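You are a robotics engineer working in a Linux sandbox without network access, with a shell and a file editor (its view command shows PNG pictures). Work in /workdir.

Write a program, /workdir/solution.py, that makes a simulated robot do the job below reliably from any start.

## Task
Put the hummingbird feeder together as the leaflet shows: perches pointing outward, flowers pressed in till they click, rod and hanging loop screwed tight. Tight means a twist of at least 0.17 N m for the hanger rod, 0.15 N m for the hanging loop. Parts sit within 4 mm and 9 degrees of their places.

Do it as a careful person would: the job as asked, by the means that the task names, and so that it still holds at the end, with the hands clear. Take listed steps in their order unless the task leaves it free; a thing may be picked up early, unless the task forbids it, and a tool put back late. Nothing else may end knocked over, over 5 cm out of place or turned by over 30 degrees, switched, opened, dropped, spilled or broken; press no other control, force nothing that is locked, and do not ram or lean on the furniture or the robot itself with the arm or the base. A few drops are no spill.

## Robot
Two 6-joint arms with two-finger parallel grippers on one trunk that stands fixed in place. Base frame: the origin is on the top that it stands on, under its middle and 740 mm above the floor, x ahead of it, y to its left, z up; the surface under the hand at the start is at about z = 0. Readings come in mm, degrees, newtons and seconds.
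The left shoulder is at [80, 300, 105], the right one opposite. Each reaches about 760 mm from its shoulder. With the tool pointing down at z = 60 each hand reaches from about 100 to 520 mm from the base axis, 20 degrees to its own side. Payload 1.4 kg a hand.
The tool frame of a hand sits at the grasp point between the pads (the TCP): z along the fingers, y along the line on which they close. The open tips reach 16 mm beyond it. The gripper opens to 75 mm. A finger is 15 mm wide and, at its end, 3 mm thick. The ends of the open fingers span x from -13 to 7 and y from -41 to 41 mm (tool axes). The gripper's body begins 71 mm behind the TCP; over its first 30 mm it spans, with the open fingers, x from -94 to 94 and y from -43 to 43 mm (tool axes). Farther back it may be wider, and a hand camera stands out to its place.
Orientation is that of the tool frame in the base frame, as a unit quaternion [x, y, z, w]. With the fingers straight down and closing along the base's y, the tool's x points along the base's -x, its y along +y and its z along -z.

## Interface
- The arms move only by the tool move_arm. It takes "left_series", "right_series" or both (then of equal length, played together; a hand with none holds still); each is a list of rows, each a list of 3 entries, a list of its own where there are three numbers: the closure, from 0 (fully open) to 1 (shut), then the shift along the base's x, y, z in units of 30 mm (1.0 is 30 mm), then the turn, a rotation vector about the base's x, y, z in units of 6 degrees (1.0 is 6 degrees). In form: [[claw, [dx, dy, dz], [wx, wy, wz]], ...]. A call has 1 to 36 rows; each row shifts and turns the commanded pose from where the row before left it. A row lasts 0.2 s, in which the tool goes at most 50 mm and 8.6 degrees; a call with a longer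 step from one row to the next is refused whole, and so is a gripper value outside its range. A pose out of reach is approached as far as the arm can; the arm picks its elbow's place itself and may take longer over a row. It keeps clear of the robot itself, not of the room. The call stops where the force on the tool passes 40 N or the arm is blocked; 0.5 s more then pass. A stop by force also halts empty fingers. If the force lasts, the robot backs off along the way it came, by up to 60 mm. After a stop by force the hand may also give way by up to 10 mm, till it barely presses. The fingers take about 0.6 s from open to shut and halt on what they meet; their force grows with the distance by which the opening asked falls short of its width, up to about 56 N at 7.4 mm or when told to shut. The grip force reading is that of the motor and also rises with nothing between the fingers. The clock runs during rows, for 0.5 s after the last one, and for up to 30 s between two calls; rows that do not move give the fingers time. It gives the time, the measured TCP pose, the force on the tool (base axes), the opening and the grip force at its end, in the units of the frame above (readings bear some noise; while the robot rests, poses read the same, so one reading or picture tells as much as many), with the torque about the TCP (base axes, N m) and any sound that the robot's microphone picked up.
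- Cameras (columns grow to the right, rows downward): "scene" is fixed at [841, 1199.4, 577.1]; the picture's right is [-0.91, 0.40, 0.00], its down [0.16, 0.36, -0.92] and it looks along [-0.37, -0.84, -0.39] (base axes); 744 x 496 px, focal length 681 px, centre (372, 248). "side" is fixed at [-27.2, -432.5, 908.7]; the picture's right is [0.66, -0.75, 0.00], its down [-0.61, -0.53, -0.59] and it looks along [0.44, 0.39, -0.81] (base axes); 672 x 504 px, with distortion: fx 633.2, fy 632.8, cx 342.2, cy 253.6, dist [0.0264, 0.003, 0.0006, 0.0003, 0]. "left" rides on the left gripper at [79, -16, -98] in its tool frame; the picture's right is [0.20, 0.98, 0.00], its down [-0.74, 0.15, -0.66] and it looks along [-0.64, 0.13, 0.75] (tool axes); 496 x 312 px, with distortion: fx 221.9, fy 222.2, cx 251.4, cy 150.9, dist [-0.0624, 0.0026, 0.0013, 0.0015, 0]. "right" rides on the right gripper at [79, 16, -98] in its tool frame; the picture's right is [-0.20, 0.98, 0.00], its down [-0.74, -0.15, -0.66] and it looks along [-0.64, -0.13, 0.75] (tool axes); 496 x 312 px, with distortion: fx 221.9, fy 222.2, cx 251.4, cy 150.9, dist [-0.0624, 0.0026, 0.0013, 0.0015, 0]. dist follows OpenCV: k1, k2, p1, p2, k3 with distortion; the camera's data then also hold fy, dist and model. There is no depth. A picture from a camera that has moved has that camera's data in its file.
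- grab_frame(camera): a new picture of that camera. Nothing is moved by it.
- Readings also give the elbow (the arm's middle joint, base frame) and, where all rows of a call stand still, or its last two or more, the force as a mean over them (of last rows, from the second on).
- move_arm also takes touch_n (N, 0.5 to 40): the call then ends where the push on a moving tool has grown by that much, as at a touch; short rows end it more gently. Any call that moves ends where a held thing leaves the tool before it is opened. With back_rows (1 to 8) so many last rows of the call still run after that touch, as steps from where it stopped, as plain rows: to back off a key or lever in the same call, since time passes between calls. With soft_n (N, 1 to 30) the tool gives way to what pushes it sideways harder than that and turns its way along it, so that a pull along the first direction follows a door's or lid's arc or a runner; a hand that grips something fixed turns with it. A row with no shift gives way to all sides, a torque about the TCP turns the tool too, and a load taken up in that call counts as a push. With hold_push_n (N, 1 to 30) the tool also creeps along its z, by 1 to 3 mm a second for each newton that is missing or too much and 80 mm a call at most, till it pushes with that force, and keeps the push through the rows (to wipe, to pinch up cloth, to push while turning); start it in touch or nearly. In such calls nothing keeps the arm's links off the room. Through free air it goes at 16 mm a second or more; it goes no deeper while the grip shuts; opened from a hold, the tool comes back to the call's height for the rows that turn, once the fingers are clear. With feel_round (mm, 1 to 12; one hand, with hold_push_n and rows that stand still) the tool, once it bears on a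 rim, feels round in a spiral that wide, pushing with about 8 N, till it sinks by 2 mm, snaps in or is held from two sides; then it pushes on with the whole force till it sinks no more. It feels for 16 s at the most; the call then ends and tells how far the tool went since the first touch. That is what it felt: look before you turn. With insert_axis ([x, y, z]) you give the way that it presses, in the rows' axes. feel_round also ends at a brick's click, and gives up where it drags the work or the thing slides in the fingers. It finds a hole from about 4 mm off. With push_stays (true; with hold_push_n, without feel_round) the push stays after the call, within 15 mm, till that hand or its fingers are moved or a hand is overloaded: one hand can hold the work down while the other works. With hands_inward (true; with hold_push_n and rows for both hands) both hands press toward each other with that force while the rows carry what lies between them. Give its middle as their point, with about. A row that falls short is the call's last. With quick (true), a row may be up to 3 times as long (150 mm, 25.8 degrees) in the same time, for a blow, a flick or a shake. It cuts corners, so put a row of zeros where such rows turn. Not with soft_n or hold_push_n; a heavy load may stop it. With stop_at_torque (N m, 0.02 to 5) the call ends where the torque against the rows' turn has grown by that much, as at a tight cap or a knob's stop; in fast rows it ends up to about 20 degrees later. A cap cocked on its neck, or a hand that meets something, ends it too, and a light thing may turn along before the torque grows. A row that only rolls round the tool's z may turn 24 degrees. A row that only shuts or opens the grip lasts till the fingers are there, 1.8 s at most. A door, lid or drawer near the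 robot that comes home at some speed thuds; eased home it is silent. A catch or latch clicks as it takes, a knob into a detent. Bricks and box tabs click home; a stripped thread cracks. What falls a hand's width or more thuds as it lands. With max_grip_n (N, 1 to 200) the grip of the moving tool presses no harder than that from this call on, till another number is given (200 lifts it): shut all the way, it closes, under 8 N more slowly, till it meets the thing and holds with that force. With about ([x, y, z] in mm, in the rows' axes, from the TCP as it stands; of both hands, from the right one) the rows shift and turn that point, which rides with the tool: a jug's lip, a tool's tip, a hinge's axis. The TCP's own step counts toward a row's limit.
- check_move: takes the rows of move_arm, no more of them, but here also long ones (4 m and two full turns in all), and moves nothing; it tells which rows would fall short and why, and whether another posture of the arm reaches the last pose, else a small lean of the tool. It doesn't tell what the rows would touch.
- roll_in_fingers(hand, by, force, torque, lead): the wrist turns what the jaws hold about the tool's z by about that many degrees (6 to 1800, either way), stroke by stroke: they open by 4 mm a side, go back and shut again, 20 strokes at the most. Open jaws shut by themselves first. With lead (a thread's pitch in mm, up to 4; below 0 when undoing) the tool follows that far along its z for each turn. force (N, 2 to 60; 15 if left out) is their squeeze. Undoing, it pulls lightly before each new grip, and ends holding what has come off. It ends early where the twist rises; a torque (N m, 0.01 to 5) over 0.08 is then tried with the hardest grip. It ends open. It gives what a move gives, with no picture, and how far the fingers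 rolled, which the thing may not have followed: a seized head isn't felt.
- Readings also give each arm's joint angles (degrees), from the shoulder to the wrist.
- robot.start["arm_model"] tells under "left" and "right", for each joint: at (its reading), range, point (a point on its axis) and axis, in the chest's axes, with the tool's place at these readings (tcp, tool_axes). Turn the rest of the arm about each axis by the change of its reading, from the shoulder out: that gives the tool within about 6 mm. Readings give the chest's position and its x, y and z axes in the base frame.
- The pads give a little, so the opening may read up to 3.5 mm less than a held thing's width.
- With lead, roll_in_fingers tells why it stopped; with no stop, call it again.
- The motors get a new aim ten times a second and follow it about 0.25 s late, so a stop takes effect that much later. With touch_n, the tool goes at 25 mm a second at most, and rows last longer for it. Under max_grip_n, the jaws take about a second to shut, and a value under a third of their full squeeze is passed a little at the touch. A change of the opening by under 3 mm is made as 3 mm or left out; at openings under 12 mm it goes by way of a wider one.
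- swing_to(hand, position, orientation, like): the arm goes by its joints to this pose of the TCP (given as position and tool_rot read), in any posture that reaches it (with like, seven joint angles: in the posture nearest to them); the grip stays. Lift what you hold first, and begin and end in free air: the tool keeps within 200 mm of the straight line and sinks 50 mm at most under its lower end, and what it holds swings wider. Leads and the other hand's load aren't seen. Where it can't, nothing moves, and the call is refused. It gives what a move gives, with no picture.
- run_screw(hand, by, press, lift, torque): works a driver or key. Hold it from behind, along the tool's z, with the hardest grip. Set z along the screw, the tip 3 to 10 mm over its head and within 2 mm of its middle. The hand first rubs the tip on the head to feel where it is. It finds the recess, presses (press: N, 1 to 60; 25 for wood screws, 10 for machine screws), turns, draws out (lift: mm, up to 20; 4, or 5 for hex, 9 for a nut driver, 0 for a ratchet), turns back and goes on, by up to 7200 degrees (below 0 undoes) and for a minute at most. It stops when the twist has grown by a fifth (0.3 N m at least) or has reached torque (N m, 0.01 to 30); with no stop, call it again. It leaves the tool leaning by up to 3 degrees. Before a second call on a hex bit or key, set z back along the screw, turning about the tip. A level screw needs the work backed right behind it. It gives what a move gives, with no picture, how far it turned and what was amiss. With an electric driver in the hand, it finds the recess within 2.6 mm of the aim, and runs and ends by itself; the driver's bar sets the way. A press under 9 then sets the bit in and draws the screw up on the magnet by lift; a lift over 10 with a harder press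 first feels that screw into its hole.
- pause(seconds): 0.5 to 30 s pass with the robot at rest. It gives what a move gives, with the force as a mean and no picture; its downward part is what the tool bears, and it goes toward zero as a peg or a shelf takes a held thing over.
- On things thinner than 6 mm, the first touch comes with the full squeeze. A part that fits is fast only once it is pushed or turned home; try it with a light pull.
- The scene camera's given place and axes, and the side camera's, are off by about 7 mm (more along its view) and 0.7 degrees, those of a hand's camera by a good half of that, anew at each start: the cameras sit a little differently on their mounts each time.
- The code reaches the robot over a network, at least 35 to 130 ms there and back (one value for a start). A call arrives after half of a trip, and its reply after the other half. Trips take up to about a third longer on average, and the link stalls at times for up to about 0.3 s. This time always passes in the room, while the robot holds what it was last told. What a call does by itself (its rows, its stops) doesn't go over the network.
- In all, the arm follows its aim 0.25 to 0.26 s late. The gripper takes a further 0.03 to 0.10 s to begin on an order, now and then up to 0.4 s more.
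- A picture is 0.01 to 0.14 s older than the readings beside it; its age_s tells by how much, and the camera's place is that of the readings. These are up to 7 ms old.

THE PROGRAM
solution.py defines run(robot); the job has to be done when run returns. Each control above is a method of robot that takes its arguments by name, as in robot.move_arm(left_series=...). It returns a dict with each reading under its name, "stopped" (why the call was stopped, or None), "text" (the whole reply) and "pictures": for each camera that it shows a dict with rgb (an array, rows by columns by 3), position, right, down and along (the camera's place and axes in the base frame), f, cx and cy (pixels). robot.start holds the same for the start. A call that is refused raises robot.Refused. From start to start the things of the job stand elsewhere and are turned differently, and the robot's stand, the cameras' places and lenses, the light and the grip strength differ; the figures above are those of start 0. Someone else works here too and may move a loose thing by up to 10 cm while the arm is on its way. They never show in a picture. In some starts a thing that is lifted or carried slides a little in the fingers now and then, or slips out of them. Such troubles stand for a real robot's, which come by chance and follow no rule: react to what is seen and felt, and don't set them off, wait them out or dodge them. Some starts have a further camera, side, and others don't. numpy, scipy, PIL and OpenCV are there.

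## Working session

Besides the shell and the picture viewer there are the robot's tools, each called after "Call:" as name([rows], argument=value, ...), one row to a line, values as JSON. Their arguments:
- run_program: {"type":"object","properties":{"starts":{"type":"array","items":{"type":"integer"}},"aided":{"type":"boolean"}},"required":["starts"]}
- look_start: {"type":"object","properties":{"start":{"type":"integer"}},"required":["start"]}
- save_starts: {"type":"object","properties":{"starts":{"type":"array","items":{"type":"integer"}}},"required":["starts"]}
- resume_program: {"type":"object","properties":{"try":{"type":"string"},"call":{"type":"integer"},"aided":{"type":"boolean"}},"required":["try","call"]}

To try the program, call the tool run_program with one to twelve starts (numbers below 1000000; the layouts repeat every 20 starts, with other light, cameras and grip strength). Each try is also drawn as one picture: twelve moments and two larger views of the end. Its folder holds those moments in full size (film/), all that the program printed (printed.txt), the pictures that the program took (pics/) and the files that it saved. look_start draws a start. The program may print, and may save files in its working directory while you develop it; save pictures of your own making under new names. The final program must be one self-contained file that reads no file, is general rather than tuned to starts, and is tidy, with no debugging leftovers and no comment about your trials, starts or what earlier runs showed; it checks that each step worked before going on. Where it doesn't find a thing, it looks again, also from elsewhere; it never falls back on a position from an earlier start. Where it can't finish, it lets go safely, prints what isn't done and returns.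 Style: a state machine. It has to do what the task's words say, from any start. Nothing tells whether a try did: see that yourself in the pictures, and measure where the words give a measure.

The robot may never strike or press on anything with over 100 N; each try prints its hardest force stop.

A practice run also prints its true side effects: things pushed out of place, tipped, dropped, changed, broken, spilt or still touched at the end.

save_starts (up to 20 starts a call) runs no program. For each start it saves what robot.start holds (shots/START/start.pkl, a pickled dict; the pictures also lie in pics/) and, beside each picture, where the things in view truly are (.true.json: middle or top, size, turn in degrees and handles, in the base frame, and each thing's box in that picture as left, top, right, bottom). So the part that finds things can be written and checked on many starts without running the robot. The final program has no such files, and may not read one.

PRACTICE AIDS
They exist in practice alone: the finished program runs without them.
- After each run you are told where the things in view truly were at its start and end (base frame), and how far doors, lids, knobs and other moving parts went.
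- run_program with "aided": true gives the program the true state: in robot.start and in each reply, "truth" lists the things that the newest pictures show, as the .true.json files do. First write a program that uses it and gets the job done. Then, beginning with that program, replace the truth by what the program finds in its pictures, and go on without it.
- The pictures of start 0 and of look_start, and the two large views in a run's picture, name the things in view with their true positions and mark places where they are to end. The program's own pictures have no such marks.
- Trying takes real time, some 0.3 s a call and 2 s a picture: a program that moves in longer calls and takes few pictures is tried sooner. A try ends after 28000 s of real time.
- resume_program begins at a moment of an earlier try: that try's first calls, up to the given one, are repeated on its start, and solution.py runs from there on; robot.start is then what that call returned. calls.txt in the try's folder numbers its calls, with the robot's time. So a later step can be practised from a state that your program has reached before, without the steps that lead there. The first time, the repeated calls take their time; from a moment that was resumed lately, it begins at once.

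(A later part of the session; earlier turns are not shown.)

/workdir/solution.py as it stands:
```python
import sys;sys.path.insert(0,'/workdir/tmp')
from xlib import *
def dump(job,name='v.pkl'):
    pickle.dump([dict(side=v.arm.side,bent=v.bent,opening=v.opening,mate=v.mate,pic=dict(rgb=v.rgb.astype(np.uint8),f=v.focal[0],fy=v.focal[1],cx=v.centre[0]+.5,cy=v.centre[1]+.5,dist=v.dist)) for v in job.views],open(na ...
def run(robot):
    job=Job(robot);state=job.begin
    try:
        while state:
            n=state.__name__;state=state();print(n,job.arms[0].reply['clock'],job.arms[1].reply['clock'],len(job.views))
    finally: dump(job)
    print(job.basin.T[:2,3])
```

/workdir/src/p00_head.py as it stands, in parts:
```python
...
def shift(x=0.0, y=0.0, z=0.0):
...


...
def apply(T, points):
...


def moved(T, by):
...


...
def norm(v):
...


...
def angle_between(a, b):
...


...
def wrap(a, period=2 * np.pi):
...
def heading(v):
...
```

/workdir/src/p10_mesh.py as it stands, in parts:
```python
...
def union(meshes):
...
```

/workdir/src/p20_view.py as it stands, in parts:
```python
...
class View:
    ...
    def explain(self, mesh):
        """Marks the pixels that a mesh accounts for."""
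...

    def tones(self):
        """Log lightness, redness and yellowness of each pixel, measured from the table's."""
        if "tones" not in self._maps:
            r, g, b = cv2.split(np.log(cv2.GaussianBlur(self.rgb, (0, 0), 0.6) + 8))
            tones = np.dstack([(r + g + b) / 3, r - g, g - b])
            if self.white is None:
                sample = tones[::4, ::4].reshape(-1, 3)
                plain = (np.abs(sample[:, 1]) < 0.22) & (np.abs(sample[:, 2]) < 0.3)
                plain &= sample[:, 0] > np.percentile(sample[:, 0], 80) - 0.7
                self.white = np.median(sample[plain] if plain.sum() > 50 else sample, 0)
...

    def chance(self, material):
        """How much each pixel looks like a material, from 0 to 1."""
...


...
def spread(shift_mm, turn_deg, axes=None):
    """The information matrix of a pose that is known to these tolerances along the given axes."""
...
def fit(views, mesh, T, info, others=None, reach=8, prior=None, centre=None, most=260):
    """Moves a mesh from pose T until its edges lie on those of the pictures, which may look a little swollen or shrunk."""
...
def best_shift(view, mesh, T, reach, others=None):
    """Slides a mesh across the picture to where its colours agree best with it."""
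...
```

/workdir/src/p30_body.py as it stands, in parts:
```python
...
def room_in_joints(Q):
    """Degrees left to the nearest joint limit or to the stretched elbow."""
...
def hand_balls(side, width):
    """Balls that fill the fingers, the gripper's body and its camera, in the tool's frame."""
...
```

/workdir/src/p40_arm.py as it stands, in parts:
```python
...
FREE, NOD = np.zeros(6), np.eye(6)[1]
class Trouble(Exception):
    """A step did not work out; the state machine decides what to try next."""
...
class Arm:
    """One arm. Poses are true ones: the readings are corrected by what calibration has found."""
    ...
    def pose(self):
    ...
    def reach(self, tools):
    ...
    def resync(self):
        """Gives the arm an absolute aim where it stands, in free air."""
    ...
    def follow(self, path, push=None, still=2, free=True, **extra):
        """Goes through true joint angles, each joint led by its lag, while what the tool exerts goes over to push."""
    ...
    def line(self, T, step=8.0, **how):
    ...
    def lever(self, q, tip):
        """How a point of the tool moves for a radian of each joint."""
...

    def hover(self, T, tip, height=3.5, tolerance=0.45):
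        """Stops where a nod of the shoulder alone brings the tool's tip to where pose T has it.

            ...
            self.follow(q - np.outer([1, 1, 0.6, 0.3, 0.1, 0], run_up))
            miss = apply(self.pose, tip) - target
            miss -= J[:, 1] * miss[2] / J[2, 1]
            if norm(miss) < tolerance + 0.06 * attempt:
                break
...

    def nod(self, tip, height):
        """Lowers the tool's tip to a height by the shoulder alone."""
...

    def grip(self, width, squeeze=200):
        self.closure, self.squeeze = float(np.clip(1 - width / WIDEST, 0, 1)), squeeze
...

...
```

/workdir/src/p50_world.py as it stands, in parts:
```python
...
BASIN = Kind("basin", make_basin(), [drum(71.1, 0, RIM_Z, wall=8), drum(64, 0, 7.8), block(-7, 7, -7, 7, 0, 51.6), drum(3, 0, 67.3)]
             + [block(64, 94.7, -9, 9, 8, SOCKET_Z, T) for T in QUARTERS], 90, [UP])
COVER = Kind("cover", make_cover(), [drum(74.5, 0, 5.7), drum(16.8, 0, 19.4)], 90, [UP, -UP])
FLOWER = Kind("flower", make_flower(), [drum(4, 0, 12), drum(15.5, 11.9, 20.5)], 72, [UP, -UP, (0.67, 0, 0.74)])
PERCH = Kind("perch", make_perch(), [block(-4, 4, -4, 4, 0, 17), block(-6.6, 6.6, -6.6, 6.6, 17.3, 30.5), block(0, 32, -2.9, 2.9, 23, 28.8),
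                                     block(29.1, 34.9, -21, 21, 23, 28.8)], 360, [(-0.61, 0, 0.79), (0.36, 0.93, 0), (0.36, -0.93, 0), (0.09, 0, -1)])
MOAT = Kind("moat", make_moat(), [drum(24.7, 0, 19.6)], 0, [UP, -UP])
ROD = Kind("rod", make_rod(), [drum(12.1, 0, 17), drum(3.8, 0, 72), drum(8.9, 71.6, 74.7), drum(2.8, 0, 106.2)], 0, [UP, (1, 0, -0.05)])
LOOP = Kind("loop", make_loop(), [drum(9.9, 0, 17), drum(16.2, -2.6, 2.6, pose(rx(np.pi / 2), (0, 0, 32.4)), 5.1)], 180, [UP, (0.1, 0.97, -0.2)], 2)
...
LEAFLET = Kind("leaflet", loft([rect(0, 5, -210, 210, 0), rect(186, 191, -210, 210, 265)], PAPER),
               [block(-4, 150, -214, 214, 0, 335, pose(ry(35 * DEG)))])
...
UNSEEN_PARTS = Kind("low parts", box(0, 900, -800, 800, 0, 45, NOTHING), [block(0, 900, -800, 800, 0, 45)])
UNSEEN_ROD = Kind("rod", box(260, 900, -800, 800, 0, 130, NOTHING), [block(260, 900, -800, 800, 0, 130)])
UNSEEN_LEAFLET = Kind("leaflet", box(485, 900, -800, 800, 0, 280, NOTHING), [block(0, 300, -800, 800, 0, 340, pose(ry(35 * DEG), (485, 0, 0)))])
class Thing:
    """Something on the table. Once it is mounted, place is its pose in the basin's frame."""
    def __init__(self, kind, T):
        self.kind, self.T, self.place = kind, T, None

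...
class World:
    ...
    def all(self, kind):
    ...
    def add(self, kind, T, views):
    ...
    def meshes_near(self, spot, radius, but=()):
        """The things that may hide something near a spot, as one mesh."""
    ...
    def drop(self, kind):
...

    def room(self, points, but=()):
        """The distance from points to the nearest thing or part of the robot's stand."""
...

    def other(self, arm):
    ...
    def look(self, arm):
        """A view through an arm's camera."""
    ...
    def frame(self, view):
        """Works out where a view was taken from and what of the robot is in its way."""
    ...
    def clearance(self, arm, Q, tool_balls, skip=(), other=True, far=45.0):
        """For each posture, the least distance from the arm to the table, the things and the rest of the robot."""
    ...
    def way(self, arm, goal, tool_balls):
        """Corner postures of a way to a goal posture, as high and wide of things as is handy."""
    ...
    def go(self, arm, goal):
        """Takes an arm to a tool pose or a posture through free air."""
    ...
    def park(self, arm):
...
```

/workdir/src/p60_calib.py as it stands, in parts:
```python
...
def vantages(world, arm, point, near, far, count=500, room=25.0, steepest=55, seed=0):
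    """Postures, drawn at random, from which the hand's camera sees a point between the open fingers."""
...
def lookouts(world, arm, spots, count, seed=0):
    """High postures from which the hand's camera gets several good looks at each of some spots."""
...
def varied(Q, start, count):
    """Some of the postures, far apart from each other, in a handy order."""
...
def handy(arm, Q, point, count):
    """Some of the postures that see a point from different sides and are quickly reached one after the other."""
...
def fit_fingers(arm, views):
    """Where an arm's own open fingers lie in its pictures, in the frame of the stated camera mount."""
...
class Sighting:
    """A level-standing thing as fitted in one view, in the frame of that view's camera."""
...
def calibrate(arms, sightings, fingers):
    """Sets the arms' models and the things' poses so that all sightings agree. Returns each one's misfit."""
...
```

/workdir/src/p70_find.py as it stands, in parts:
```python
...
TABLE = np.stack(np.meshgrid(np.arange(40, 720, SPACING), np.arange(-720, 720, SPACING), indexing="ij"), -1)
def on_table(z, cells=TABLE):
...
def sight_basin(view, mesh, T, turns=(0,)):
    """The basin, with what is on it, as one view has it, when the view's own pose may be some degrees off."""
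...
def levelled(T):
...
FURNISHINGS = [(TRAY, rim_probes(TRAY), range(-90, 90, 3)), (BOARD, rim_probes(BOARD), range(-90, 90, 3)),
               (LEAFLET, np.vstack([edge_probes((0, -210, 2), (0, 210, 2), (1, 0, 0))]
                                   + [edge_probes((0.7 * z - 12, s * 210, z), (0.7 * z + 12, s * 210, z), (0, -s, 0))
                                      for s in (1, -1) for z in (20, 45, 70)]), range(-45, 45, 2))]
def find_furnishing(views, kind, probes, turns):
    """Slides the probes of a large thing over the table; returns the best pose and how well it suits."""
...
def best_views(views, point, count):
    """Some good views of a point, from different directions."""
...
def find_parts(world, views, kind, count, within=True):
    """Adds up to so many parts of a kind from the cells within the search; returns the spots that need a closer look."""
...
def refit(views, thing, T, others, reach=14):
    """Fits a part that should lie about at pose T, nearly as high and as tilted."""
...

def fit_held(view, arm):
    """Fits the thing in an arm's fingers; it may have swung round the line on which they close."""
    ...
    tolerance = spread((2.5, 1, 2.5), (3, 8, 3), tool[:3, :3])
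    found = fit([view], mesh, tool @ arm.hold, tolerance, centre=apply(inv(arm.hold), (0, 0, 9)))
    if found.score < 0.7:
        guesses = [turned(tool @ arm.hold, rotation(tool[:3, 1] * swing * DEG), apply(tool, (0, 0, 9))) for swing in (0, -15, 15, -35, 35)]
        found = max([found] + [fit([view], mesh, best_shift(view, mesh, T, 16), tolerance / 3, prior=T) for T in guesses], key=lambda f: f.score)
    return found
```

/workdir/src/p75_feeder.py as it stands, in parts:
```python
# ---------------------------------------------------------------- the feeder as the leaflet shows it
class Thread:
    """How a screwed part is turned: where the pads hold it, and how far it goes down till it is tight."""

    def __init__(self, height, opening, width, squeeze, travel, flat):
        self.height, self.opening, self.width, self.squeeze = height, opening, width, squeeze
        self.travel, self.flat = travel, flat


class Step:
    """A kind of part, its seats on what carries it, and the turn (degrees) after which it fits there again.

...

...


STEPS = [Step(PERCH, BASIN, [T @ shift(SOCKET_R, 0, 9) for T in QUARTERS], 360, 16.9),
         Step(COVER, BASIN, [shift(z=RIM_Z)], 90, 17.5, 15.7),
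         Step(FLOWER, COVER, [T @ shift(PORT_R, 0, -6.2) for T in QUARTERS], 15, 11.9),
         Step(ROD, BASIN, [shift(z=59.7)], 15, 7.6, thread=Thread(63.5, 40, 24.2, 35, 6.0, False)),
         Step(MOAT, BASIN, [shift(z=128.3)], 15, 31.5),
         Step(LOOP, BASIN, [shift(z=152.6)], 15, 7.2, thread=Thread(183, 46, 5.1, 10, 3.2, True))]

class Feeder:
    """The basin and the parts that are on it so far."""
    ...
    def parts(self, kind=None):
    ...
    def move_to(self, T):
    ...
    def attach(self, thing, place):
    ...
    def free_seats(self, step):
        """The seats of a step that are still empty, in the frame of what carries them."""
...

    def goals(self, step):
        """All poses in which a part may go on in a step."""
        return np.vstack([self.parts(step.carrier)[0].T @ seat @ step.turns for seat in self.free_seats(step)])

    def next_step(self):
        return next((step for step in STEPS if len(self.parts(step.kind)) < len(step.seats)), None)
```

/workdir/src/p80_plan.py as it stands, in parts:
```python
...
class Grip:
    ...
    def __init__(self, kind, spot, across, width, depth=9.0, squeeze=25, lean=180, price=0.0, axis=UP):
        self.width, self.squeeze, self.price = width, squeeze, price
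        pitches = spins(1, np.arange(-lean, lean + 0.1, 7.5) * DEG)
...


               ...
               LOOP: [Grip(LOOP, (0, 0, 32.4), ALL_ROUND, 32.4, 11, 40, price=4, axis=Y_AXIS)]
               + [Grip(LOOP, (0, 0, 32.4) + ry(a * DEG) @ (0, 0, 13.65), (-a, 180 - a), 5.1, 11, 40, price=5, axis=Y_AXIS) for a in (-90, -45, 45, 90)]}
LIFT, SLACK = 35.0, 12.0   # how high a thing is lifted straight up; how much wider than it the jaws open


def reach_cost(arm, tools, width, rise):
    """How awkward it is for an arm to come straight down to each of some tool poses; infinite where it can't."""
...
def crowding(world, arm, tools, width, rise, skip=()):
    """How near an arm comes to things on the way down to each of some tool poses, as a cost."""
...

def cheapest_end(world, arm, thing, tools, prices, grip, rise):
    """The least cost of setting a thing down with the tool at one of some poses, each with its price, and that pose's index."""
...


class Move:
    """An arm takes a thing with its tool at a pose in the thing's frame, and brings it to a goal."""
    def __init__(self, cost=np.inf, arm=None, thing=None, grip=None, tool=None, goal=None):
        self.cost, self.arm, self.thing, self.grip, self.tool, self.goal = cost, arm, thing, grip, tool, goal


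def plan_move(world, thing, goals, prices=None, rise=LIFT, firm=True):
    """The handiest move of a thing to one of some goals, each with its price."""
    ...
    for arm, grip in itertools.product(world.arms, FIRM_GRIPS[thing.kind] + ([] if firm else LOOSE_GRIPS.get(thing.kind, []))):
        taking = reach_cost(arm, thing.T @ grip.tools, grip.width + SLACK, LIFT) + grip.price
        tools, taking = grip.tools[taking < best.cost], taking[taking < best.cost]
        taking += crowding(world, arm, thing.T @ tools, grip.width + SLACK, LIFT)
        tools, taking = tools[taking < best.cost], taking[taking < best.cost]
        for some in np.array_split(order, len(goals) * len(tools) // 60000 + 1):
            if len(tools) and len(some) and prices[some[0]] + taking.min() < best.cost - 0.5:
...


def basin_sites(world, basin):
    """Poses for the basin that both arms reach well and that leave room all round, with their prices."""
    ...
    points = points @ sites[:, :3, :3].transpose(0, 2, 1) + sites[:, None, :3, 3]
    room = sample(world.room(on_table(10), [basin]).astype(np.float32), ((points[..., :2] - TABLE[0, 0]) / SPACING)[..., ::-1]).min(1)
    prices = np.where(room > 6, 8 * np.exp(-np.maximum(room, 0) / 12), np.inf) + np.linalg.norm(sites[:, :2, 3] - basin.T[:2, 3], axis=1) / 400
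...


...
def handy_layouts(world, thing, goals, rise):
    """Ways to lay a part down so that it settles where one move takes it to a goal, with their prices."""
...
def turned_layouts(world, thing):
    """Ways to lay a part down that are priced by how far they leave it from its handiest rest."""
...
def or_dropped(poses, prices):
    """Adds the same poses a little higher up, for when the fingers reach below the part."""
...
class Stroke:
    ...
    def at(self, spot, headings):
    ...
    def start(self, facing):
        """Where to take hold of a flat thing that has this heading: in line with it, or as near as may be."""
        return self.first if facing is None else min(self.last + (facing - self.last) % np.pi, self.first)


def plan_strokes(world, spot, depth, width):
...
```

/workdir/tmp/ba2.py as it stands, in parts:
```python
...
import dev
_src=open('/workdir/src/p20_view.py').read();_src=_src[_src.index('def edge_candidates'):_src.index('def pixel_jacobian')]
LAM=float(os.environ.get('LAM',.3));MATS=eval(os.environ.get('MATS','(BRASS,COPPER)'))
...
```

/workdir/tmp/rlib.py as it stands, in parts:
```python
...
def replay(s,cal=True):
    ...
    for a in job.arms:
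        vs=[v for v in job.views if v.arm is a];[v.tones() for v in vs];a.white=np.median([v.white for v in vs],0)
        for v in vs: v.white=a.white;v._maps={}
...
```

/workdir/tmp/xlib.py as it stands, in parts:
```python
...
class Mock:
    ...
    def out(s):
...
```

```bash
cd /workdir && sed -i 's/(0, 0, 13.65), (-a, 180 - a)/(0, 0, 13.65), (a, a + 180)/' src/p80_plan.py && ls runs/032_start6 runs/031_start6 | head -40; cat runs/031_start6/solution.py 2>/dev/null; cat runs/031_start6/printed.txt | head -60; cat runs/032_start6/solution.py 2>/dev/null; cat runs/032_start6/printed.txt | head -60
```

```text
runs/031_start6:
calls.txt
film
film.png
pics
printed.txt
solution.py

runs/032_start6:
calls.txt
film
film.png
pics
printed.txt
solution.py
import sys;sys.path.insert(0,'/workdir/tmp')
from xlib import *
def run(robot):
    robot=Counted(robot)
    W=load_state(robot,'l2');L,R=W.arms;B=W.all(BASIN)[0];P=R.load
    def rep(tag):
        robot.grab_frame(camera='right');print(tag,'F',R.felt[:3].round(1),'M',R.felt[3:],'w',R.width,'g',R.reply['right_grasp_force'],'psi %.1f'%(wrap(heading(R.pose[:3,1])-heading(T[:3,1]))/DEG),[(t[0][2],t[1],t[2]) for t in tr(robot,'loop')],[t[1] for t in tr(robot,'rod')],[t[:2] for t in tr(robot,'basin')],R.heard.strip(),R.reply['clock'])
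    P.T=R.pose@R.hold;R.grip(40);R.load=None;R.line(R.pose@shift(z=-40));T=R.pose;rep('off')
    ax=B.T[:3,3].copy();P.T=pose(rz(heading(P.T[:3,0])),(ax[0],ax[1],152.6))
    best=None
    for lean in (-40,-30,-20,20,30,40):
        for k in (0,180):
            T=P.T@pose(rz(k*DEG)@ry(lean*DEG)@DOWNWARD,(0,0,45))@shift(3.4,0,-3)
            if room_in_joints(R.reach(T))<5: continue
            lo,hi=span(R,T,ax);print(lean,k,lo,hi)
            if best is None or hi-lo-abs(lean)>best[0]: best=(hi-lo-abs(lean),T,lo,hi)
    _,T,lo,hi=best
    if hi-lo>170: m=(hi+lo)/2;lo,hi=min(m-85,0),max(m+85,0)
    R.grip(46);W.go(R,T@shift(z=-35));R.line(T,5);at=0
    for k in range(13):
        R.grip(0,10);w=R.width;g=heading(R.pose[:3,1])-heading(T[:3,1])
        try: R.follow(arc(R,T,ax,at,lo,-.4),free=False,stop_at_torque=.12);at=lo
        except Trouble as e: print(e);at=wrap(heading(R.pose[:3,1])-heading(T[:3,1]))/DEG
        rep('s%d %.1f'%(k,w))
        if at!=lo: break
        T=moved(T,[0,0,-.45]);R.grip(46);R.follow(arc(R,T,ax,at,hi));at=hi
    print('calls',robot.n);save_state(W,'l3');pickle.dump((T,ax,at,lo,hi),open('/workdir/tmp/l3x.pkl','wb'))
off F [-2.9  1.6 -0.9] M [ 0.01  0.06 -0.04] w 39.9 g 0.1 psi 0.0 [(177.0, -165.0, 0)] [-60.0] [([301.0, -100.0, 34.0], -179.0)]  728.2
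-40 180 -40 90
-30 180 -35 85
-20 180 -25 75
s0 5.3 F [-0.2 -2.7 -2.5] M [0.03 0.03 0.05] w 5.3 g 11.1 psi -39.8 [(177.0, 155.0, 0)] [-60.0] [([301.0, -100.0, 34.0], -179.0)]  746.0
s1 5.3 F [-1.6 -2.2 -0. ] M [-0.02  0.08  0.04] w 5.3 g 12.9 psi -39.4 [(176.0, -25.0, 0)] [-61.0] [([301.0, -100.0, 34.0], -179.0)]  762.0
s2 5.1 F [-0.8 -1.9 -1.8] M [0.03 0.06 0.08] w 5.3 g 12.6 psi -39.2 [(176.0, 155.0, 0)] [-61.0] [([301.0, -100.0, 34.0], -179.0)]  778.5
s3 5.1 F [-1.  -2.   0.4] M [0.04 0.05 0.04] w 5.1 g 12.8 psi -39.4 [(175.0, -25.0, 0)] [-61.0] [([301.0, -100.0, 34.0], -179.0)]  795.4
s4 5.3 F [-0.3 -2.4 -1.4] M [-0.01  0.03  0.03] w 5.3 g 12.5 psi -39.7 [(175.0, 155.0, 0)] [-61.0] [([301.0, -100.0, 34.0], -179.0)]  813.0
s5 5.1 F [-0.7 -1.7 -2.2] M [0.02 0.03 0.04] w 5.1 g 12.8 psi -39.6 [(174.0, -25.0, 0)] [-62.0] [([301.0, -100.0, 34.0], -179.0)]  829.4
KEY stopped in row 15 (right hand) the torque grew by the amount asked; the commanded pose is now the measured one
the right arm was stopped: stopped in row 15 (right hand): the torque grew by the amount asked; the commanded pose is now the measured one
s6 5.3 F [0.7 1.7 0. ] M [ 0.02  0.   -0.02] w 5.3 g 12.0 psi -9.2 [(174.0, -174.0, 0)] [-66.0] [([301.0, -100.0, 34.0], -179.0)]  846.2
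calls 39
import sys;sys.path.insert(0,'/workdir/tmp')
from xlib import *
def run(robot):
    robot=Counted(robot)
    W=load_state(robot,'l3');L,R=W.arms;B=W.all(BASIN)[0];T,ax,at,lo,hi=pickle.load(open('/workdir/tmp/l3x.pkl','rb'))
    def rep(tag):
        robot.grab_frame(camera='right');print(tag,'F',R.felt[:3].round(1),'M',R.felt[3:],'w',R.width,'psi %.1f'%(wrap(heading(R.pose[:3,1])-heading(T[:3,1]))/DEG),[(t[0][2],t[1],t[2]) for t in tr(robot,'loop')],[t[1] for t in tr(robot,'rod')],[t[:2] for t in tr(robot,'basin')],R.heard.strip())
    rep('start');R.grip(0,200);rep('shut')
    for n in (0,0,0,8,8,8,16,16):
        R.follow(arc(R,T,ax,at,at-4.5,0,2),push=np.r_[0,0,-n,0,0,0.],free=False,still=0);at-=4.5;rep('n%d'%n)
    R.line(R.pose,push=FREE,free=False);R.grip(46);rep('open')
start F [0.7 1.7 0. ] M [ 0.02  0.   -0.02] w 5.3 psi -9.2 [(174.0, -174.0, 0)] [-66.0] [([301.0, -100.0, 34.0], -179.0)] 
shut F [-0.2  1.3  2. ] M [ 0.05 -0.08 -0.04] w 4.8 psi -8.8 [(174.0, -174.0, 0)] [-66.0] [([301.0, -100.0, 34.0], -179.0)] 
n0 F [-0.1 -2.4 -3.4] M [-0.02 -0.11  0.2 ] w 4.8 psi -10.8 [(174.0, -176.0, 0)] [-67.0] [([301.0, -100.0, 34.0], -179.0)] 
n0 F [ 0.1 -1.8 -4.1] M [-0.03  0.06  0.23] w 4.8 psi -15.1 [(174.0, 179.0, 0)] [-69.0] [([301.0, -100.0, 34.0], -180.0)] 
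n0 F [ 0.1 -2.4 -3.3] M [-0.04  0.02  0.23] w 4.8 psi -19.9 [(174.0, 175.0, 0)] [-71.0] [([301.0, -100.0, 34.0], -180.0)] 
n8 F [ 0.4 -2.1  4.6] M [0.   0.08 0.3 ] w 4.8 psi -24.2 [(174.0, 171.0, 0)] [-73.0] [([301.0, -100.0, 34.0], -180.0)] 
n8 F [ 1.2 -1.5  4.5] M [-0.03  0.13  0.36] w 4.8 psi -28.5 [(174.0, 166.0, 0)] [-75.0] [([301.0, -100.0, 34.0], -180.0)] 
n8 F [ 0.4 -1.2  3.9] M [0.02 0.   0.35] w 4.8 psi -33.0 [(174.0, 162.0, 0)] [-77.0] [([301.0, -100.0, 34.0], -180.0)] 
n16 F [ 0.8 -1.5 14.1] M [0.01 0.08 0.38] w 4.8 psi -37.5 [(174.0, 158.0, 0)] [-79.0] [([301.0, -100.0, 34.0], -180.0)] 
n16 F [ 1.3 -1.9 13.4] M [0.   0.05 0.48] w 4.8 psi -42.1 [(174.0, 153.0, 0)] [-81.0] [([301.0, -100.0, 34.0], -180.0)] 
open F [0.9 1.6 1. ] M [0.02 0.04 0.01] w 46.0 psi -41.1 [(174.0, 153.0, 0)] [-81.0] [([301.0, -100.0, 34.0], -180.0)] 
```

```bash
cd /workdir && python3 - <<'E'
s=open('src/p75_feeder.py').read()
a=s.index('class Thread');b=s.index('class Step')
s=s[:a]+'''class Thread:
    """How a screwed part is turned: how high and deep the pads hold it, how wide it is there, and how far it goes down."""

    def __init__(self, height, depth, width, opening, squeeze, travel):
        self.height, self.depth, self.width, self.opening = height, depth, width, opening
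        self.squeeze, self.travel = squeeze, travel


'''+s[b:]
s=s.replace("Thread(63.5, 40, 24.2, 35, 6.0, False)","Thread(63.5, 9, 24.2, 40, 40, 6.0)").replace("Thread(183, 46, 5.1, 10, 3.2, True)","Thread(196, 3, 5.1, 46, 10, 3.2)")
s=s.replace('''    def goals(self, step):
        """All poses in which a part may go on in a step."""
        return np.vstack([self.parts(step.carrier)[0].T @ seat @ step.turns for seat in self.free_seats(step)])
''','''    def seats(self, step):
        """All poses in which a part may go on in a step, in the frame of what carries it."""
        return np.vstack([seat @ step.turns for seat in self.free_seats(step)])

    def goals(self, step):
        return self.parts(step.carrier)[0].T @ self.seats(step)
''')
s=s.replace('''    def next_step(self):
        return next((step for step in STEPS if len(self.parts(step.kind)) < len(step.seats)), None)
''','''    def steps_left(self):
        return [step for step in STEPS if sum(thing.tight or not step.thread for thing in self.parts(step.kind)) < len(step.seats)]

    def sight(self, views, others=None, doubt=4.0):
        """Corrects the feeder's pose by some views; tells whether they bear it out."""
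        mesh, prior = self.mesh(), levelled(self.T)
        info = spread((doubt, doubt, 1), (0.5, 0.5, doubt / 2))
        found = fit(views, mesh, self.T, info, others, prior=prior, centre=BASIN.centre, most=400)
        if found.score < 0.6 and found.seen > 60:
            again = fit(views, mesh, best_shift(views[0], mesh, self.T, 24, others), info / 9, others, 16, prior, BASIN.centre, 400)
            found = again if again.score > found.score + 0.1 else found
        if found.score > 0.45:
            self.move_to(found.T)
        return found.score > 0.45 or found.seen < 60

    def sight_cover(self, views, others):
        """The cover has a little play on its post, which shifts the flowers' holes."""
        cover = self.parts(COVER)[0]
        riders = [cover] + self.parts(FLOWER)
        mesh = union([thing.kind.mesh.at(inv(cover.T) @ thing.T) for thing in riders])
        found = fit(views, mesh, cover.T, spread((0.5, 0.5, 0.1), (0.05, 0.05, 2)), self.mesh(riders).at(self.T) + others, 4, most=500)
        turn = pose(rz(heading((inv(cover.T) @ found.T)[:3, 0])))
        for thing in riders:
            self.attach(thing, turn @ thing.place)
''')
open('src/p75_feeder.py','w').write(s)

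s=open('src/p50_world.py').read()
s=s.replace("self.kind, self.T, self.place = kind, T, None","self.kind, self.T, self.place, self.tight = kind, T, None, False")
s=s.replace('''    def room(self, points''','''    def explain(self, views):
        """Marks in some views what the things found so far account for."""
        for view, thing in itertools.product(views, self.things):
            if thing.kind.material != NOTHING:
                view.explain(thing.kind.mesh.at(thing.T))

    def room(self, points''')
open('src/p50_world.py','w').write(s)

s=open('src/p40_arm.py').read()
s=s.replace('''            miss = apply(self.pose, tip) - target
            miss -= J[:, 1] * miss[2] / J[2, 1]
''','''            miss = self.miss(tip, target)
''')
s=s.replace('''    def hover(self, T''','''    def miss(self, tip, target):
        """By how much a nod of the shoulder would take the tool's tip past a target."""
        turn = (target - apply(self.pose, tip))[2] / self.lever(self.q, tip)[2, 1]
        miss = apply(self.tools(self.q + NOD * turn)[0], tip) - target
        return miss * (1, 1, 0)

    def hover(self, T''')
s=s.replace('''    def grip(self, width''','''    def press(self, force, rows=3):
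        """Pushes straight down where the tool stands."""
        self.follow(np.tile(self.q, (rows, 1)), np.r_[0, 0, -force, 0, 0, 0], free=False)

    def stir(self, radius, force):
        """Pushes down and leads the tool round in a small spiral, so that what it holds finds its hole."""
        T, share = self.pose, np.arange(1, 25) / 24
        offsets = radius * np.sin(np.pi * share)[:, None] ** 0.5 * np.c_[np.cos(6 * np.pi * share), np.sin(6 * np.pi * share), 0 * share]
        self.follow(self.reach(np.array([moved(T, offset - force * UP) for offset in offsets])), free=False)

    def grip(self, width''')
open('src/p40_arm.py','w').write(s)

s=open('src/p70_find.py').read()
s=s.replace('''def fit_held(view, arm):''','''def fit_held(view, arm, others=None):''')
s=s.replace("found = fit([view], mesh, tool @ arm.hold, tolerance, centre","found = fit([view], mesh, tool @ arm.hold, tolerance, others, centre")
s=s.replace("best_shift(view, mesh, T, 16), tolerance / 3, prior=T)","best_shift(view, mesh, T, 16, others), tolerance / 3, others, prior=T)")
s=s.rstrip('\n')+'\n\n\n'
open('src/p70_find.py','w').write(s)

s=open('src/p80_plan.py').read()
s=s.replace("self.width, self.squeeze, self.price = width, squeeze, price","self.spot, self.width, self.squeeze, self.price = spot, width, squeeze, price")
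s=s.replace("self.cost, self.arm, self.thing, self.grip, self.tool, self.goal = cost, arm, thing, grip, tool, goal","self.cost, self.arm, self.thing, self.grip, self.tool, self.goal = cost, arm, thing, grip, tool, goal\n        self.mounts = False   # whether the goal is the part's seat")
s=s.rstrip('\n')+'\n\n\n'
open('src/p80_plan.py','w').write(s)
E
cat > src/p90_job.py <<'E'
# ---------------------------------------------------------------- the job
WANTED = [(COVER, 1), (FLOWER, 4), (MOAT, 1), (ROD, 1), (LOOP, 1), (PERCH, 4)]   # the plainest colours first
WHOLE_TABLE = on_table(10, TABLE[10::10, 10::10]).reshape(-1, 3)
PATIENCE, MOST_STATES = 12, 500   # setbacks in a row without a part gained; states in all
TWIST = 0.28                      # N m, as the motors tell it, to which the threads are drawn up


class Job:
    """The state machine: each state does one step, checks it and returns the next state."""

    def __init__(self, robot):
        self.robot = robot
        self.arms = [Arm(robot, name) for name in SIDES]
        self.world = World(self.arms)
        self.world.things = [Thing(kind, np.eye(4)) for kind in (UNSEEN_PARTS, UNSEEN_ROD, UNSEEN_LEAFLET)]
        self.feeder = self.move = self.seat = self.stroke = None
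        self.views, self.leads = [], []   # views that still show how things lie; spots worth a closer look
        self.calibrated = self.sited = self.astray = self.inspected = False
        self.rounds = self.searches = self.setbacks = self.tries = self.turned = 0

    def run(self):
        state = self.begin
        for _ in range(MOST_STATES):
            try:
                state = state()
            except (Trouble, self.robot.Refused) as trouble:
                print(f"{state.__name__}: {trouble}")
                self.setbacks += 1
                state = self.recover
            if state is None or self.setbacks > PATIENCE:
                break
        self.stand_down()

    @property
    def step(self):
        return self.feeder.steps_left()[0]

    def decide(self):
        if self.feeder is None:
            return self.find_basin
        if not self.calibrated:
            return self.calibrate_arms
        if self.astray:
            return self.find_feeder_again
        if any(arm.load for arm in self.arms):
            return self.line_up if self.move.mounts else self.lay_down
        if any(len(self.world.all(kind)) < count for kind, count in WANTED):
            return self.search
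        if not self.sited:
            return self.choose_site
        if not self.feeder.steps_left():
            return None if self.inspected else self.inspect
        return self.choose_part if self.feeder.free_seats(self.step) else self.take_thread

    # ------------------------------------------------------------ looking
    def look_from(self, arm, postures):
        self.world.park(self.world.other(arm))
        views = []
        for q in postures:
            self.world.go(arm, q)
            views.append(self.world.look(arm))
        return views

    def survey(self, spots, count):
        """Views down on some spots of the table, by each arm that is near enough."""
        self.rounds += 1
        views = []
        for arm in self.arms:
            near = spots[np.linalg.norm(spots[:, :2] - arm.foot, axis=1) < 660]
            if len(near):
                self.world.park(self.world.other(arm))
                views += self.look_from(arm, lookouts(self.world, arm, near, count, self.rounds))
        return views

    def close_looks(self, point, count, arm=None, near=190, far=270):
        """Views of a point from different sides."""
        self.rounds += 1
        arm = arm or min(self.arms, key=lambda arm: norm(point[:2] - arm.foot) + 1000 * bool(arm.load))
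        self.world.park(self.world.other(arm))
        Q = vantages(self.world, arm, point, near, far, seed=self.rounds)
        Q = Q if len(Q) > 10 else vantages(self.world, arm, point, near, far + 200, 3000, seed=self.rounds)
        return self.look_from(arm, handy(arm, Q, point, count) if len(Q) else [])

    def begin(self):
        for arm in self.arms:
            arm.resync()
            arm.grip(WIDEST)
        return self.decide

    def find_basin(self):
        self.views += self.survey(WHOLE_TABLE, 6)
        for arm in self.arms:
            own = [view for view in self.views if view.arm is arm]
            arm.white = np.median([view.own_white() for view in own], 0) if own else None
            for view in own:
                view.balance(arm.white)
        T = find_basin(self.views, BASIN.mesh)
        if T is None:
            raise Trouble("the basin is not in sight")
        self.feeder = Feeder(self.world, self.world.add(BASIN, T, []))
        return self.decide

    def calibrate_arms(self):
        """Looks at the basin from all round and learns from that where hands and cameras truly are."""
        basin = self.feeder.basin
        self.rounds += 1
        for arm in reversed(self.arms):
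            self.world.park(self.world.other(arm))
            Q = vantages(self.world, arm, basin.centre, 200, 340, 2000, 30, seed=self.rounds)
            self.views += self.look_from(arm, varied(Q, arm.q, 8) if len(Q) else [])
        fingers = {arm: fit_fingers(arm, self.views) for arm in self.arms}
        for _ in range(2):
            seen = [(view, sight_basin(view, BASIN.mesh, basin.T)) for view in self.views]
            sightings = [Sighting(view, basin, found) for view, found in seen if found.score > 0.55 and found.seen > 150]
            if min(sum(s.arm is arm for s in sightings) for arm in self.arms) < 5 or np.median(calibrate(self.arms, sightings, fingers)) > 4:
                self.world.drop(BASIN)
                self.feeder, self.views = None, []
                raise Trouble("the views of the basin do not agree")
            for view in self.views:
                self.world.frame(view)
        self.calibrated = True
        self.world.explain(self.views)
        return self.take_stock

    def take_stock(self):
        """Finds in the views what has not been found yet."""
        world, self.leads = self.world, []
        for kind, probes, turns in FURNISHINGS:
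            if not world.all(kind):
                score, T = find_furnishing(self.views, kind, probes, turns)
                if score > 0.2:
                    views = best_views(self.views, apply(T, kind.centre * (1, 1, 0.3)), 8)
                    world.add(kind, fit(views, kind.mesh, T, spread((6, 6, 0.01), (0.01, 0.01, 3))).T, self.views)
        for kind, count in WANTED:
            doubtful = find_parts(world, self.views, kind, count - len(world.all(kind)))
            self.leads += doubtful[:count - len(world.all(kind))]
        for unseen, found in ((UNSEEN_LEAFLET, world.all(LEAFLET)), (UNSEEN_ROD, world.all(ROD)), (UNSEEN_PARTS, self.decide() != self.search)):
            if found:
                world.drop(unseen)
        return self.decide

    def search(self):
        """Looks again for missing parts: closely where they may be, and now and then over the whole table."""
        self.searches += 1
        self.setbacks += self.searches > 3
        if self.leads and self.searches % 3:
            views = [view for spot in self.leads for view in self.close_looks(np.r_[spot[:2], 10], 3)]
        else:
            views = self.survey(WHOLE_TABLE, 6)
        self.world.explain(views)
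        self.views += views
        return self.take_stock

    def lose(self, thing, spot):
        """Forgets a part that is not where it was taken to be, so that it is looked for round a spot."""
        self.views, self.leads, self.searches = [], [spot], 0
        if thing is self.feeder.basin:
            self.astray = True
        else:
            self.world.things.remove(thing)

    def find_feeder_again(self):
        feeder, middle = self.feeder, self.feeder.basin.centre
        self.searches += 1
        views = self.close_looks(middle, 3, None, 300, 380) if self.searches % 3 else self.survey(WHOLE_TABLE, 4)
        T = find_basin(views, feeder.mesh(), heading(feeder.T[:3, 0]))
        if T is None:
            raise Trouble("the feeder is not in sight")
        feeder.move_to(T)
        self.astray = not feeder.sight(best_views(views, feeder.basin.centre, 3))
        self.sited &= norm(feeder.basin.centre - middle) < 20 or len(feeder.parts(ROD)) > 0
        return self.decide

    # ------------------------------------------------------------ choosing
    def layouts(self, thing):
        """Ways to put a thing down, as poses and prices; the better sort first."""
        if thing is self.feeder.basin:
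            yield basin_sites(self.world, thing, self.feeder.parts())
            return
        if thing.kind is self.step.kind:
            yield or_dropped(*handy_layouts(self.world, thing, self.feeder.goals(self.step), self.step.rise))
        yield or_dropped(*turned_layouts(self.world, thing))

    def plan_laying(self, thing):
        moves = (plan_move(self.world, thing, *layouts, firm=False) for layouts in self.layouts(thing))
        return next((move for move in moves if move.cost < np.inf), Move())

    def choose_site(self):
        """The feeder is built where both hands reach all of it."""
        self.move = self.plan_laying(self.feeder.basin)
        self.sited = self.move.cost == np.inf or gap(self.move.goal, self.feeder.T)[0] < 1
        return self.decide if self.sited else self.approach

    def choose_part(self):
        """Takes the handiest part for the step; if none can go straight on, one is laid better, or what is in its way."""
        world, step = self.world, self.step
        loose = self.feeder.loose(step.kind)
        self.move = handiest(plan_move(world, thing, self.feeder.goals(step), rise=step.rise) for thing in loose)
        self.move.mounts, self.tries = self.move.cost < np.inf, 0
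        if not self.move.mounts:
            self.move = handiest(map(self.plan_laying, loose))
        if self.move.cost == np.inf:
            near = [thing for kind, _ in WANTED for thing in self.feeder.loose(kind)
                    if any(0 < norm(thing.centre - part.centre) < kind.size + 60 for part in loose)]
            self.move = handiest(map(self.plan_laying, near))
        if self.move.cost == np.inf:
            self.lose(loose[0], loose[0].centre)
            raise Trouble(f"there is no way to take the {step.kind.name}")
        return self.approach

    # ------------------------------------------------------------ taking
    def sight_part(self, thing, views):
        """Corrects the pose of a thing that lies on the table; gives it up for lost if it is not there."""
        if thing is self.feeder.basin:
            there = self.feeder.sight(views)
        else:
            found = refit(views, thing, thing.T, self.world.meshes_near(thing.centre, thing.kind.size + 20, [thing]))
            there = found.score > 0.62
            thing.T = found.T if there else thing.T
        if not there:
            self.lose(thing, thing.centre)
            raise Trouble(f"the {thing.kind.name} is not as it was seen")

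    def approach(self):
        world, move = self.world, self.move
        arm, thing, before = move.arm, move.thing, move.thing.T
        Q = arm.reach(np.array([moved(thing.T @ move.tool, height * UP) for height in (65, 50, LIFT)]))
        q = Q[np.argmax(room_in_joints(Q) > 2)]
        wide = world.clearance(arm, q[None], hand_balls(arm.side, WIDEST), other=False)[0] > 10
        world.park(world.other(arm))
        arm.grip(WIDEST if wide else move.grip.width + SLACK)
        self.views = self.look_from(arm, [q])
        self.sight_part(thing, self.views)
        same = (np.array(gap(before @ move.tool, thing.T @ move.tool)) < (4, 8)).all()
        return self.grasp if same and taking_costs(world, arm, thing, move.grip, move.tool[None])[0] < np.inf else self.decide

    def grasp(self):
        world, move = self.world, self.move
        arm, thing, grip = move.arm, move.thing, move.grip
        arm.grip(grip.width + SLACK)
        arm.line(moved(thing.T @ move.tool, 20 * UP))
        self.sight_part(thing, [world.look(arm)] + self.views)
        self.views, T = [], thing.T @ move.tool
        tip = apply(inv(move.tool), grip.spot)
        arm.line(T, 4)
        if apply(arm.pose, tip)[2] > apply(T, tip)[2] + 1.2:
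            arm.nod(tip, apply(T, tip)[2])
        arm.grip(0, grip.squeeze)
        if not fits(arm.width, grip.width):
            raise Trouble(f"the fingers did not close on the {thing.kind.name} as they should")
        hold = inv(arm.pose) @ thing.T
        arm.load, arm.hold = thing, shift(y=-apply(hold, grip.spot)[1]) @ hold
        arm.line(moved(T, LIFT * UP), 5, push=np.r_[0, 0, BASIN_WEIGHT * (thing.kind is BASIN), 0, 0, 0])
        self.sight_load(arm, world.look(arm))
        return self.decide

    def sight_load(self, arm, view):
        """Checks that a hand still holds its load, and measures how."""
        if not fits(arm.width, self.move.grip.width):
            raise Trouble(f"the {arm.load.kind.name} has slipped in the fingers")
        found = fit_held(view, arm, self.world.meshes_near(arm.pose[:3, 3], 80, [arm.load]))
        if found.score > 0.5:
            arm.hold = inv(arm.pose) @ found.T
        return found.score > 0.5

    # ------------------------------------------------------------ putting down
    def let_go(self, arm, width, rise):
        """Opens the fingers as wide as there is room for, and takes them straight up."""
        thing, arm.load = arm.load, None
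        if arm.push.any():
            arm.press(0)
        roomy = [w for w in (width + 24, width + 16) if self.world.clearance(arm, arm.q[None], hand_balls(arm.side, w), [thing], False)[0] > 1.5]
        arm.grip(min((roomy + [width + 8])[0], WIDEST))
        arm.line(moved(arm.pose, rise * UP), 5)

    def lay_down(self):
        world, move = self.world, self.move
        arm, thing = move.arm, move.thing
        for goals, prices in self.layouts(thing):
            k = cheapest_end(world, arm, thing, goals @ inv(arm.hold), prices, move.grip, LIFT)[1]
            if k is not None:
                break
        else:
            raise Trouble(f"there is no place for the {thing.kind.name}")
        self.sight_load(arm, self.look_from(arm, [moved(goals[k], LIFT * UP) @ inv(arm.hold)])[0])
        arm.line(goals[k] @ inv(arm.hold), 4, free=False)
        lowest = apply(arm.hold, thing.kind.mesh.V[apply(arm.pose @ arm.hold, thing.kind.mesh.V)[:, 2].argmin()])
        arm.nod(lowest, apply(goals[k], thing.kind.mesh.V)[:, 2].min() - 1.5)
        thing.T = arm.pose @ arm.hold
        self.let_go(arm, move.grip.width, LIFT)
        if thing is self.feeder.basin:
            self.feeder.move_to(levelled(thing.T))
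            self.sited, self.astray = True, not self.feeder.sight(self.close_looks(thing.centre, 2, arm))
        else:
            self.setbacks += 1
            self.lose(thing, thing.centre)
        return self.decide

    # ------------------------------------------------------------ putting together
    def goal(self, above=0.0):
        return moved(self.feeder.parts(self.step.carrier)[0].T @ self.seat, above * UP)

    def height(self, arm):
        """How far the part in a hand is above its seat."""
        return (arm.pose @ arm.hold - self.goal())[2, 3]

    def measure(self, arm, doubt):
        """One picture tells both how the part is held and where its socket is, so the arm's own errors drop out."""
        view = self.world.look(arm)
        load = arm.load.kind.mesh.at(arm.pose @ arm.hold)
        if not self.feeder.sight([view], load, doubt):
            self.lose(self.feeder.basin, self.feeder.basin.centre)
            raise Trouble("the feeder is not where it was")
        if self.step.carrier is COVER:
            self.feeder.sight_cover([view], load)
        if not self.sight_load(arm, view):
            self.move.mounts = False
            raise Trouble(f"the {arm.load.kind.name} is not seen well in the fingers")

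    def line_up(self):
        step, arm = self.step, self.move.arm
        tools = self.feeder.goals(step) @ inv(arm.hold)
        prices = np.array([gap(T, arm.pose)[1] / 200 for T in tools])
        k = cheapest_end(self.world, arm, arm.load, tools, prices, self.move.grip, step.rise)[1]
        self.tries += 1
        if k is None or self.tries > 4:
            self.move.mounts = False
            return self.lay_down
        self.seat = self.feeder.seats(step)[k]
        self.world.park(self.world.other(arm))
        self.world.go(arm, moved(tools[k], step.rise * UP))
        self.measure(arm, 4)
        return self.enter if gap(tools[k], self.goal() @ inv(arm.hold))[1] < 6 else self.line_up

    def enter(self):
        """Sets the part's end into the mouth of its socket."""
        step, arm = self.step, self.move.arm
        for _ in range(3):
            arm.hover(self.goal(step.touch) @ inv(arm.hold), arm.hold[:3, 3], step.lead + 3.5)
            self.measure(arm, 1.5)
            if norm(arm.miss(arm.hold[:3, 3], self.goal(step.touch)[:3, 3])) < 0.9:
                break
        arm.nod(arm.hold[:3, 3], self.goal(step.touch - 7)[2, 3])
        for radius in (4, 7):
            if self.height(arm) > step.touch - 3.5:
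                arm.stir(radius, 6)
        if self.height(arm) > step.touch - 3.5:
            raise Trouble(f"the {step.kind.name} did not go in")
        return self.push_home

    def push_home(self):
        step, arm = self.step, self.move.arm
        arm.heard = ""
        arm.line(moved(arm.pose, -self.height(arm) * UP), 2.5, free=False)
        arm.press(3)
        for force in (8, 14, 20, 26) if step.kind is FLOWER else ():
            if "snap" not in arm.heard:
                arm.press(force, 4)
        for radius in (4, 7):
            if self.height(arm) > 2.5 and "snap" not in arm.heard:
                arm.stir(radius, 8)
        if self.height(arm) > 3.5 and "snap" not in arm.heard:
            raise Trouble(f"the {step.kind.name} did not go home")
        thing, carrier = arm.load, self.feeder.parts(step.carrier)[0]
        self.feeder.attach(thing, carrier.place @ self.seat)
        self.let_go(arm, self.move.grip.width, step.rise)
        return self.check_part

    def misplaced(self, thing, views):
        """Whether some views show that a mounted part does not sit in its place."""
        found = fit(views, thing.kind.mesh, thing.T, spread(2, 5), self.feeder.mesh([thing]).at(self.feeder.T))
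        tilt = gap(found.T, thing.T)[1] if thing.kind is PERCH else angle_between(found.T[:3, 2], UP) / DEG
        return found.score < 0.55 or norm(apply(found.T, thing.kind.centre) - thing.centre) > 3.5 or tilt > 8

    def check_part(self):
        arm, thing = self.move.arm, self.move.thing
        views = [self.world.look(arm)]
        if not self.feeder.sight(views) or self.misplaced(thing, views):
            views = self.close_looks(thing.centre, 3, arm)
            if not self.feeder.sight(views) or self.misplaced(thing, views):
                self.lose(thing, thing.centre)
                raise Trouble(f"the {thing.kind.name} does not sit in its place")
        print(f"{thing.kind.name} {len(self.feeder.parts(thing.kind))} is on")
        self.setbacks = self.turned = 0
        return self.decide

    # ------------------------------------------------------------ screwing
    def hub(self):
        return apply(self.feeder.T, (0, 0, self.step.thread.height))

    def facing(self):
        """The heading of the part that is being screwed on, if it is a flat one."""
        return heading(self.feeder.parts(LOOP)[0].T[:3, 0]) if self.step.kind is LOOP else None

    def take_thread(self):
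        """Brings an open hand round the part, where it has a long stroke before it."""
        world, thread = self.world, self.step.thread
        strokes = plan_strokes(world, self.hub(), thread.depth, thread.opening)
        if not strokes:
            raise Trouble(f"no hand can turn the {self.step.kind.name}")
        self.stroke = max(strokes, key=lambda stroke: stroke.worth(self.facing(), self.turned > 0))
        arm, start = self.stroke.arm, self.stroke.start(self.facing())
        world.park(world.other(arm))
        arm.grip(thread.opening)
        if not self.feeder.sight(self.look_from(arm, [self.stroke.at(self.hub(), start)[0] @ shift(z=-35)])):
            self.lose(self.feeder.basin, self.feeder.basin.centre)
            raise Trouble("the feeder is not where it was")
        arm.line(self.stroke.at(self.hub(), start)[0], 5)
        return self.screw

    def swing(self, to, down=0.0, **how):
        """Leads the hand round the feeder's axis to a heading."""
        stroke = self.stroke
        headings = np.linspace(stroke.now(), to, int(abs(to - stroke.now()) / (7.5 * DEG)) + 2)[1:]
        stroke.arm.follow(stroke.arm.reach(stroke.at(self.hub() - down * UP, headings)), **how)

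    def screw(self):
        """One stroke; it ends early where the thread comes home."""
        thread, stroke, arm = self.step.thread, self.stroke, self.stroke.arm
        thing = self.feeder.parts(self.step.kind)[0]
        arm.grip(0, thread.squeeze)
        if arm.width < thread.width - 3:
            raise Trouble(f"the fingers missed the {thing.kind.name}")
        if arm.width > thread.width + 4:
            return self.tighten
        start, home = stroke.now(), False
        try:
            self.swing(stroke.last, 0.4, free=False, stop_at_torque=0.12)
        except Trouble as trouble:
            if "torque" not in str(trouble):
                raise
            home = True
        self.turned += (start - stroke.now()) / (2 * np.pi)
        sunk = min(self.turned, thread.travel)
        self.feeder.attach(thing, pose(rz(stroke.now() - heading(self.feeder.T[:3, 0])), self.step.seats[0][:3, 3] - sunk * UP))
        if home:
            return self.tighten
        if self.turned > 2 * thread.travel + 4:
            raise Trouble(f"the {thing.kind.name} does not come home")
        arm.grip(thread.opening)
        self.swing(stroke.start(self.facing()))
        self.feeder.sight([self.world.look(arm)], doubt=1.5)
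        return self.screw

    def tighten(self):
        return None

    def inspect(self):
        self.inspected = True
        return self.decide

    # ------------------------------------------------------------ when something has gone wrong
    def back_off(self, arm):
        """Takes a hand away from whatever it is close to."""
        T, balls = arm.pose, arm.balls()
        if self.world.clearance(arm, arm.q[None], balls, other=False)[0] < 12:
            directions = [UP] if arm.load else [UP, -T[:3, 2]]
            paths = [arm.reach(np.array([moved(T, far * way) for far in range(5, 51, 5)])) for way in directions]
            paths = [path[np.minimum.accumulate(room_in_joints(path)) > -2] for path in paths]
            paths = [path for path in paths if len(path)]
            if paths:
                arm.follow(max(paths, key=lambda path: self.world.clearance(arm, path, balls, other=False).sum()))

    def recover(self):
        for arm in self.arms:
            arm.press(-arm.push[2] if arm.load is not None and arm.load.kind is BASIN else 0)
            if arm.load and arm.width < self.move.grip.width / 2:
                thing, arm.load = arm.load, None
                self.lose(thing, arm.pose[:3, 3])
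                arm.press(0)
            if not arm.load and arm.closure == 1:
                arm.grip(min(arm.width + SLACK, WIDEST))
            self.back_off(arm)
            arm.resync()
        return self.decide

    def stand_down(self):
        """Lets go safely, takes the hands clear and tells what is not done."""
        for action in [self.lay_down] * any(arm.load for arm in self.arms) + [self.recover] * bool(self.setbacks) + [
                lambda arm=arm: self.world.park(arm) for arm in self.arms]:
            try:
                action()
            except (Trouble, self.robot.Refused) as trouble:
                print(f"standing down: {trouble}")
        left = self.feeder.steps_left() if self.feeder else STEPS
        print("not done: " + ", ".join(step.kind.name for step in left) if left else "the feeder is together")


def run(robot):
    Job(robot).run()
E
python3 - <<'E'
s=open('/workdir/src/p80_plan.py').read()
s=s.replace('''def cheapest_end(''','''def fits(opening, width):
    """Whether the opening of shut fingers suits a width; the pads give a little."""
    return max(width - 5, width / 2) < opening < width + 3.5


def taking_costs(world, arm, thing, grip, tools, below=np.inf):
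    """The cost of taking a thing with each of some tool poses in its frame; those above a limit are left infinite."""
    costs = reach_cost(arm, thing.T @ tools, grip.width + SLACK, LIFT) + grip.price
    costs[costs >= below] = np.inf
    costs[costs < below] += crowding(world, arm, thing.T @ tools[costs < below], grip.width + SLACK, LIFT)
    return costs


def cheapest_end(''')
s=s.replace('''        taking = reach_cost(arm, thing.T @ grip.tools, grip.width + SLACK, LIFT) + grip.price
        tools, taking = grip.tools[taking < best.cost], taking[taking < best.cost]
        taking += crowding(world, arm, thing.T @ tools, grip.width + SLACK, LIFT)
        tools, taking = tools[taking < best.cost], taking[taking < best.cost]
''','''        taking = taking_costs(world, arm, thing, grip, grip.tools, best.cost)
        tools, taking = grip.tools[taking < best.cost], taking[taking < best.cost]
''')
s=s.replace('''def plan_move(''','''def handiest(moves):
    return min(moves, key=lambda move: move.cost, default=Move())


def plan_move(''')
s=s.replace("def basin_sites(world, basin):","def basin_sites(world, basin, own):").replace("world.room(on_table(10), [basin])","world.room(on_table(10), own)")
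s=s.replace("LIFT, SLACK = 35.0, 12.0   # how high a thing is lifted straight up; how much wider than it the jaws open","LIFT, SLACK = 35.0, 12.0   # how high a thing is lifted straight up; how much wider than it the jaws open\nBASIN_WEIGHT = 11.0")
s=s.replace('''        return self.first if facing is None else min(self.last + (facing - self.last) % np.pi, self.first)
''','''        return self.first if facing is None else min(self.last + (facing - self.last - 0.3) % np.pi + 0.3, self.first)

    def now(self):
        """The heading at which the hand stands."""
        middle = (self.first + self.last) / 2
        return middle + wrap(heading((self.arm.pose @ inv(self.tool))[:3, 0]) - middle)

    def worth(self, facing, begun):
        return min(self.first - self.last, 170 * DEG) - 0.5 * np.arccos(-self.tool[2, 2])
''')
open('/workdir/src/p80_plan.py','w').write(s)
s=open('/workdir/src/p20_view.py').read()
a=s.index('    def tones(self)');b=s.index('    def chance(self')
s=s[:a]+'''    def log_tones(self):
        r, g, b = cv2.split(np.log(cv2.GaussianBlur(self.rgb, (0, 0), 0.6) + 8))
        return np.dstack([(r + g + b) / 3, r - g, g - b])

    def own_white(self):
        """The tones of the table, going by this picture alone."""
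        tones = self.log_tones()[::4, ::4].reshape(-1, 3)
        plain = (np.abs(tones[:, 1]) < 0.22) & (np.abs(tones[:, 2]) < 0.3) & (tones[:, 0] > np.percentile(tones[:, 0], 80) - 0.7)
        return np.median(tones[plain] if plain.sum() > 50 else tones, 0)

    def balance(self, white):
        self.white, self._maps = white, {}

    def tones(self):
        """Log lightness, redness and yellowness of each pixel, measured from the table's."""
        if "tones" not in self._maps:
            self._maps["tones"] = cv2.split(self.log_tones() - (self.own_white() if self.white is None else self.white).astype(np.float32))
        return self._maps["tones"]

'''+s[b:]
open('/workdir/src/p20_view.py','w').write(s)
s=open('/workdir/tmp/rlib.py').read()
s=s.replace("[v.tones() for v in vs];a.white=np.median([v.white for v in vs],0)","a.white=np.median([v.own_white() for v in vs],0)")
open('/workdir/tmp/rlib.py','w').write(s)
E
```

```text
(no output)
```

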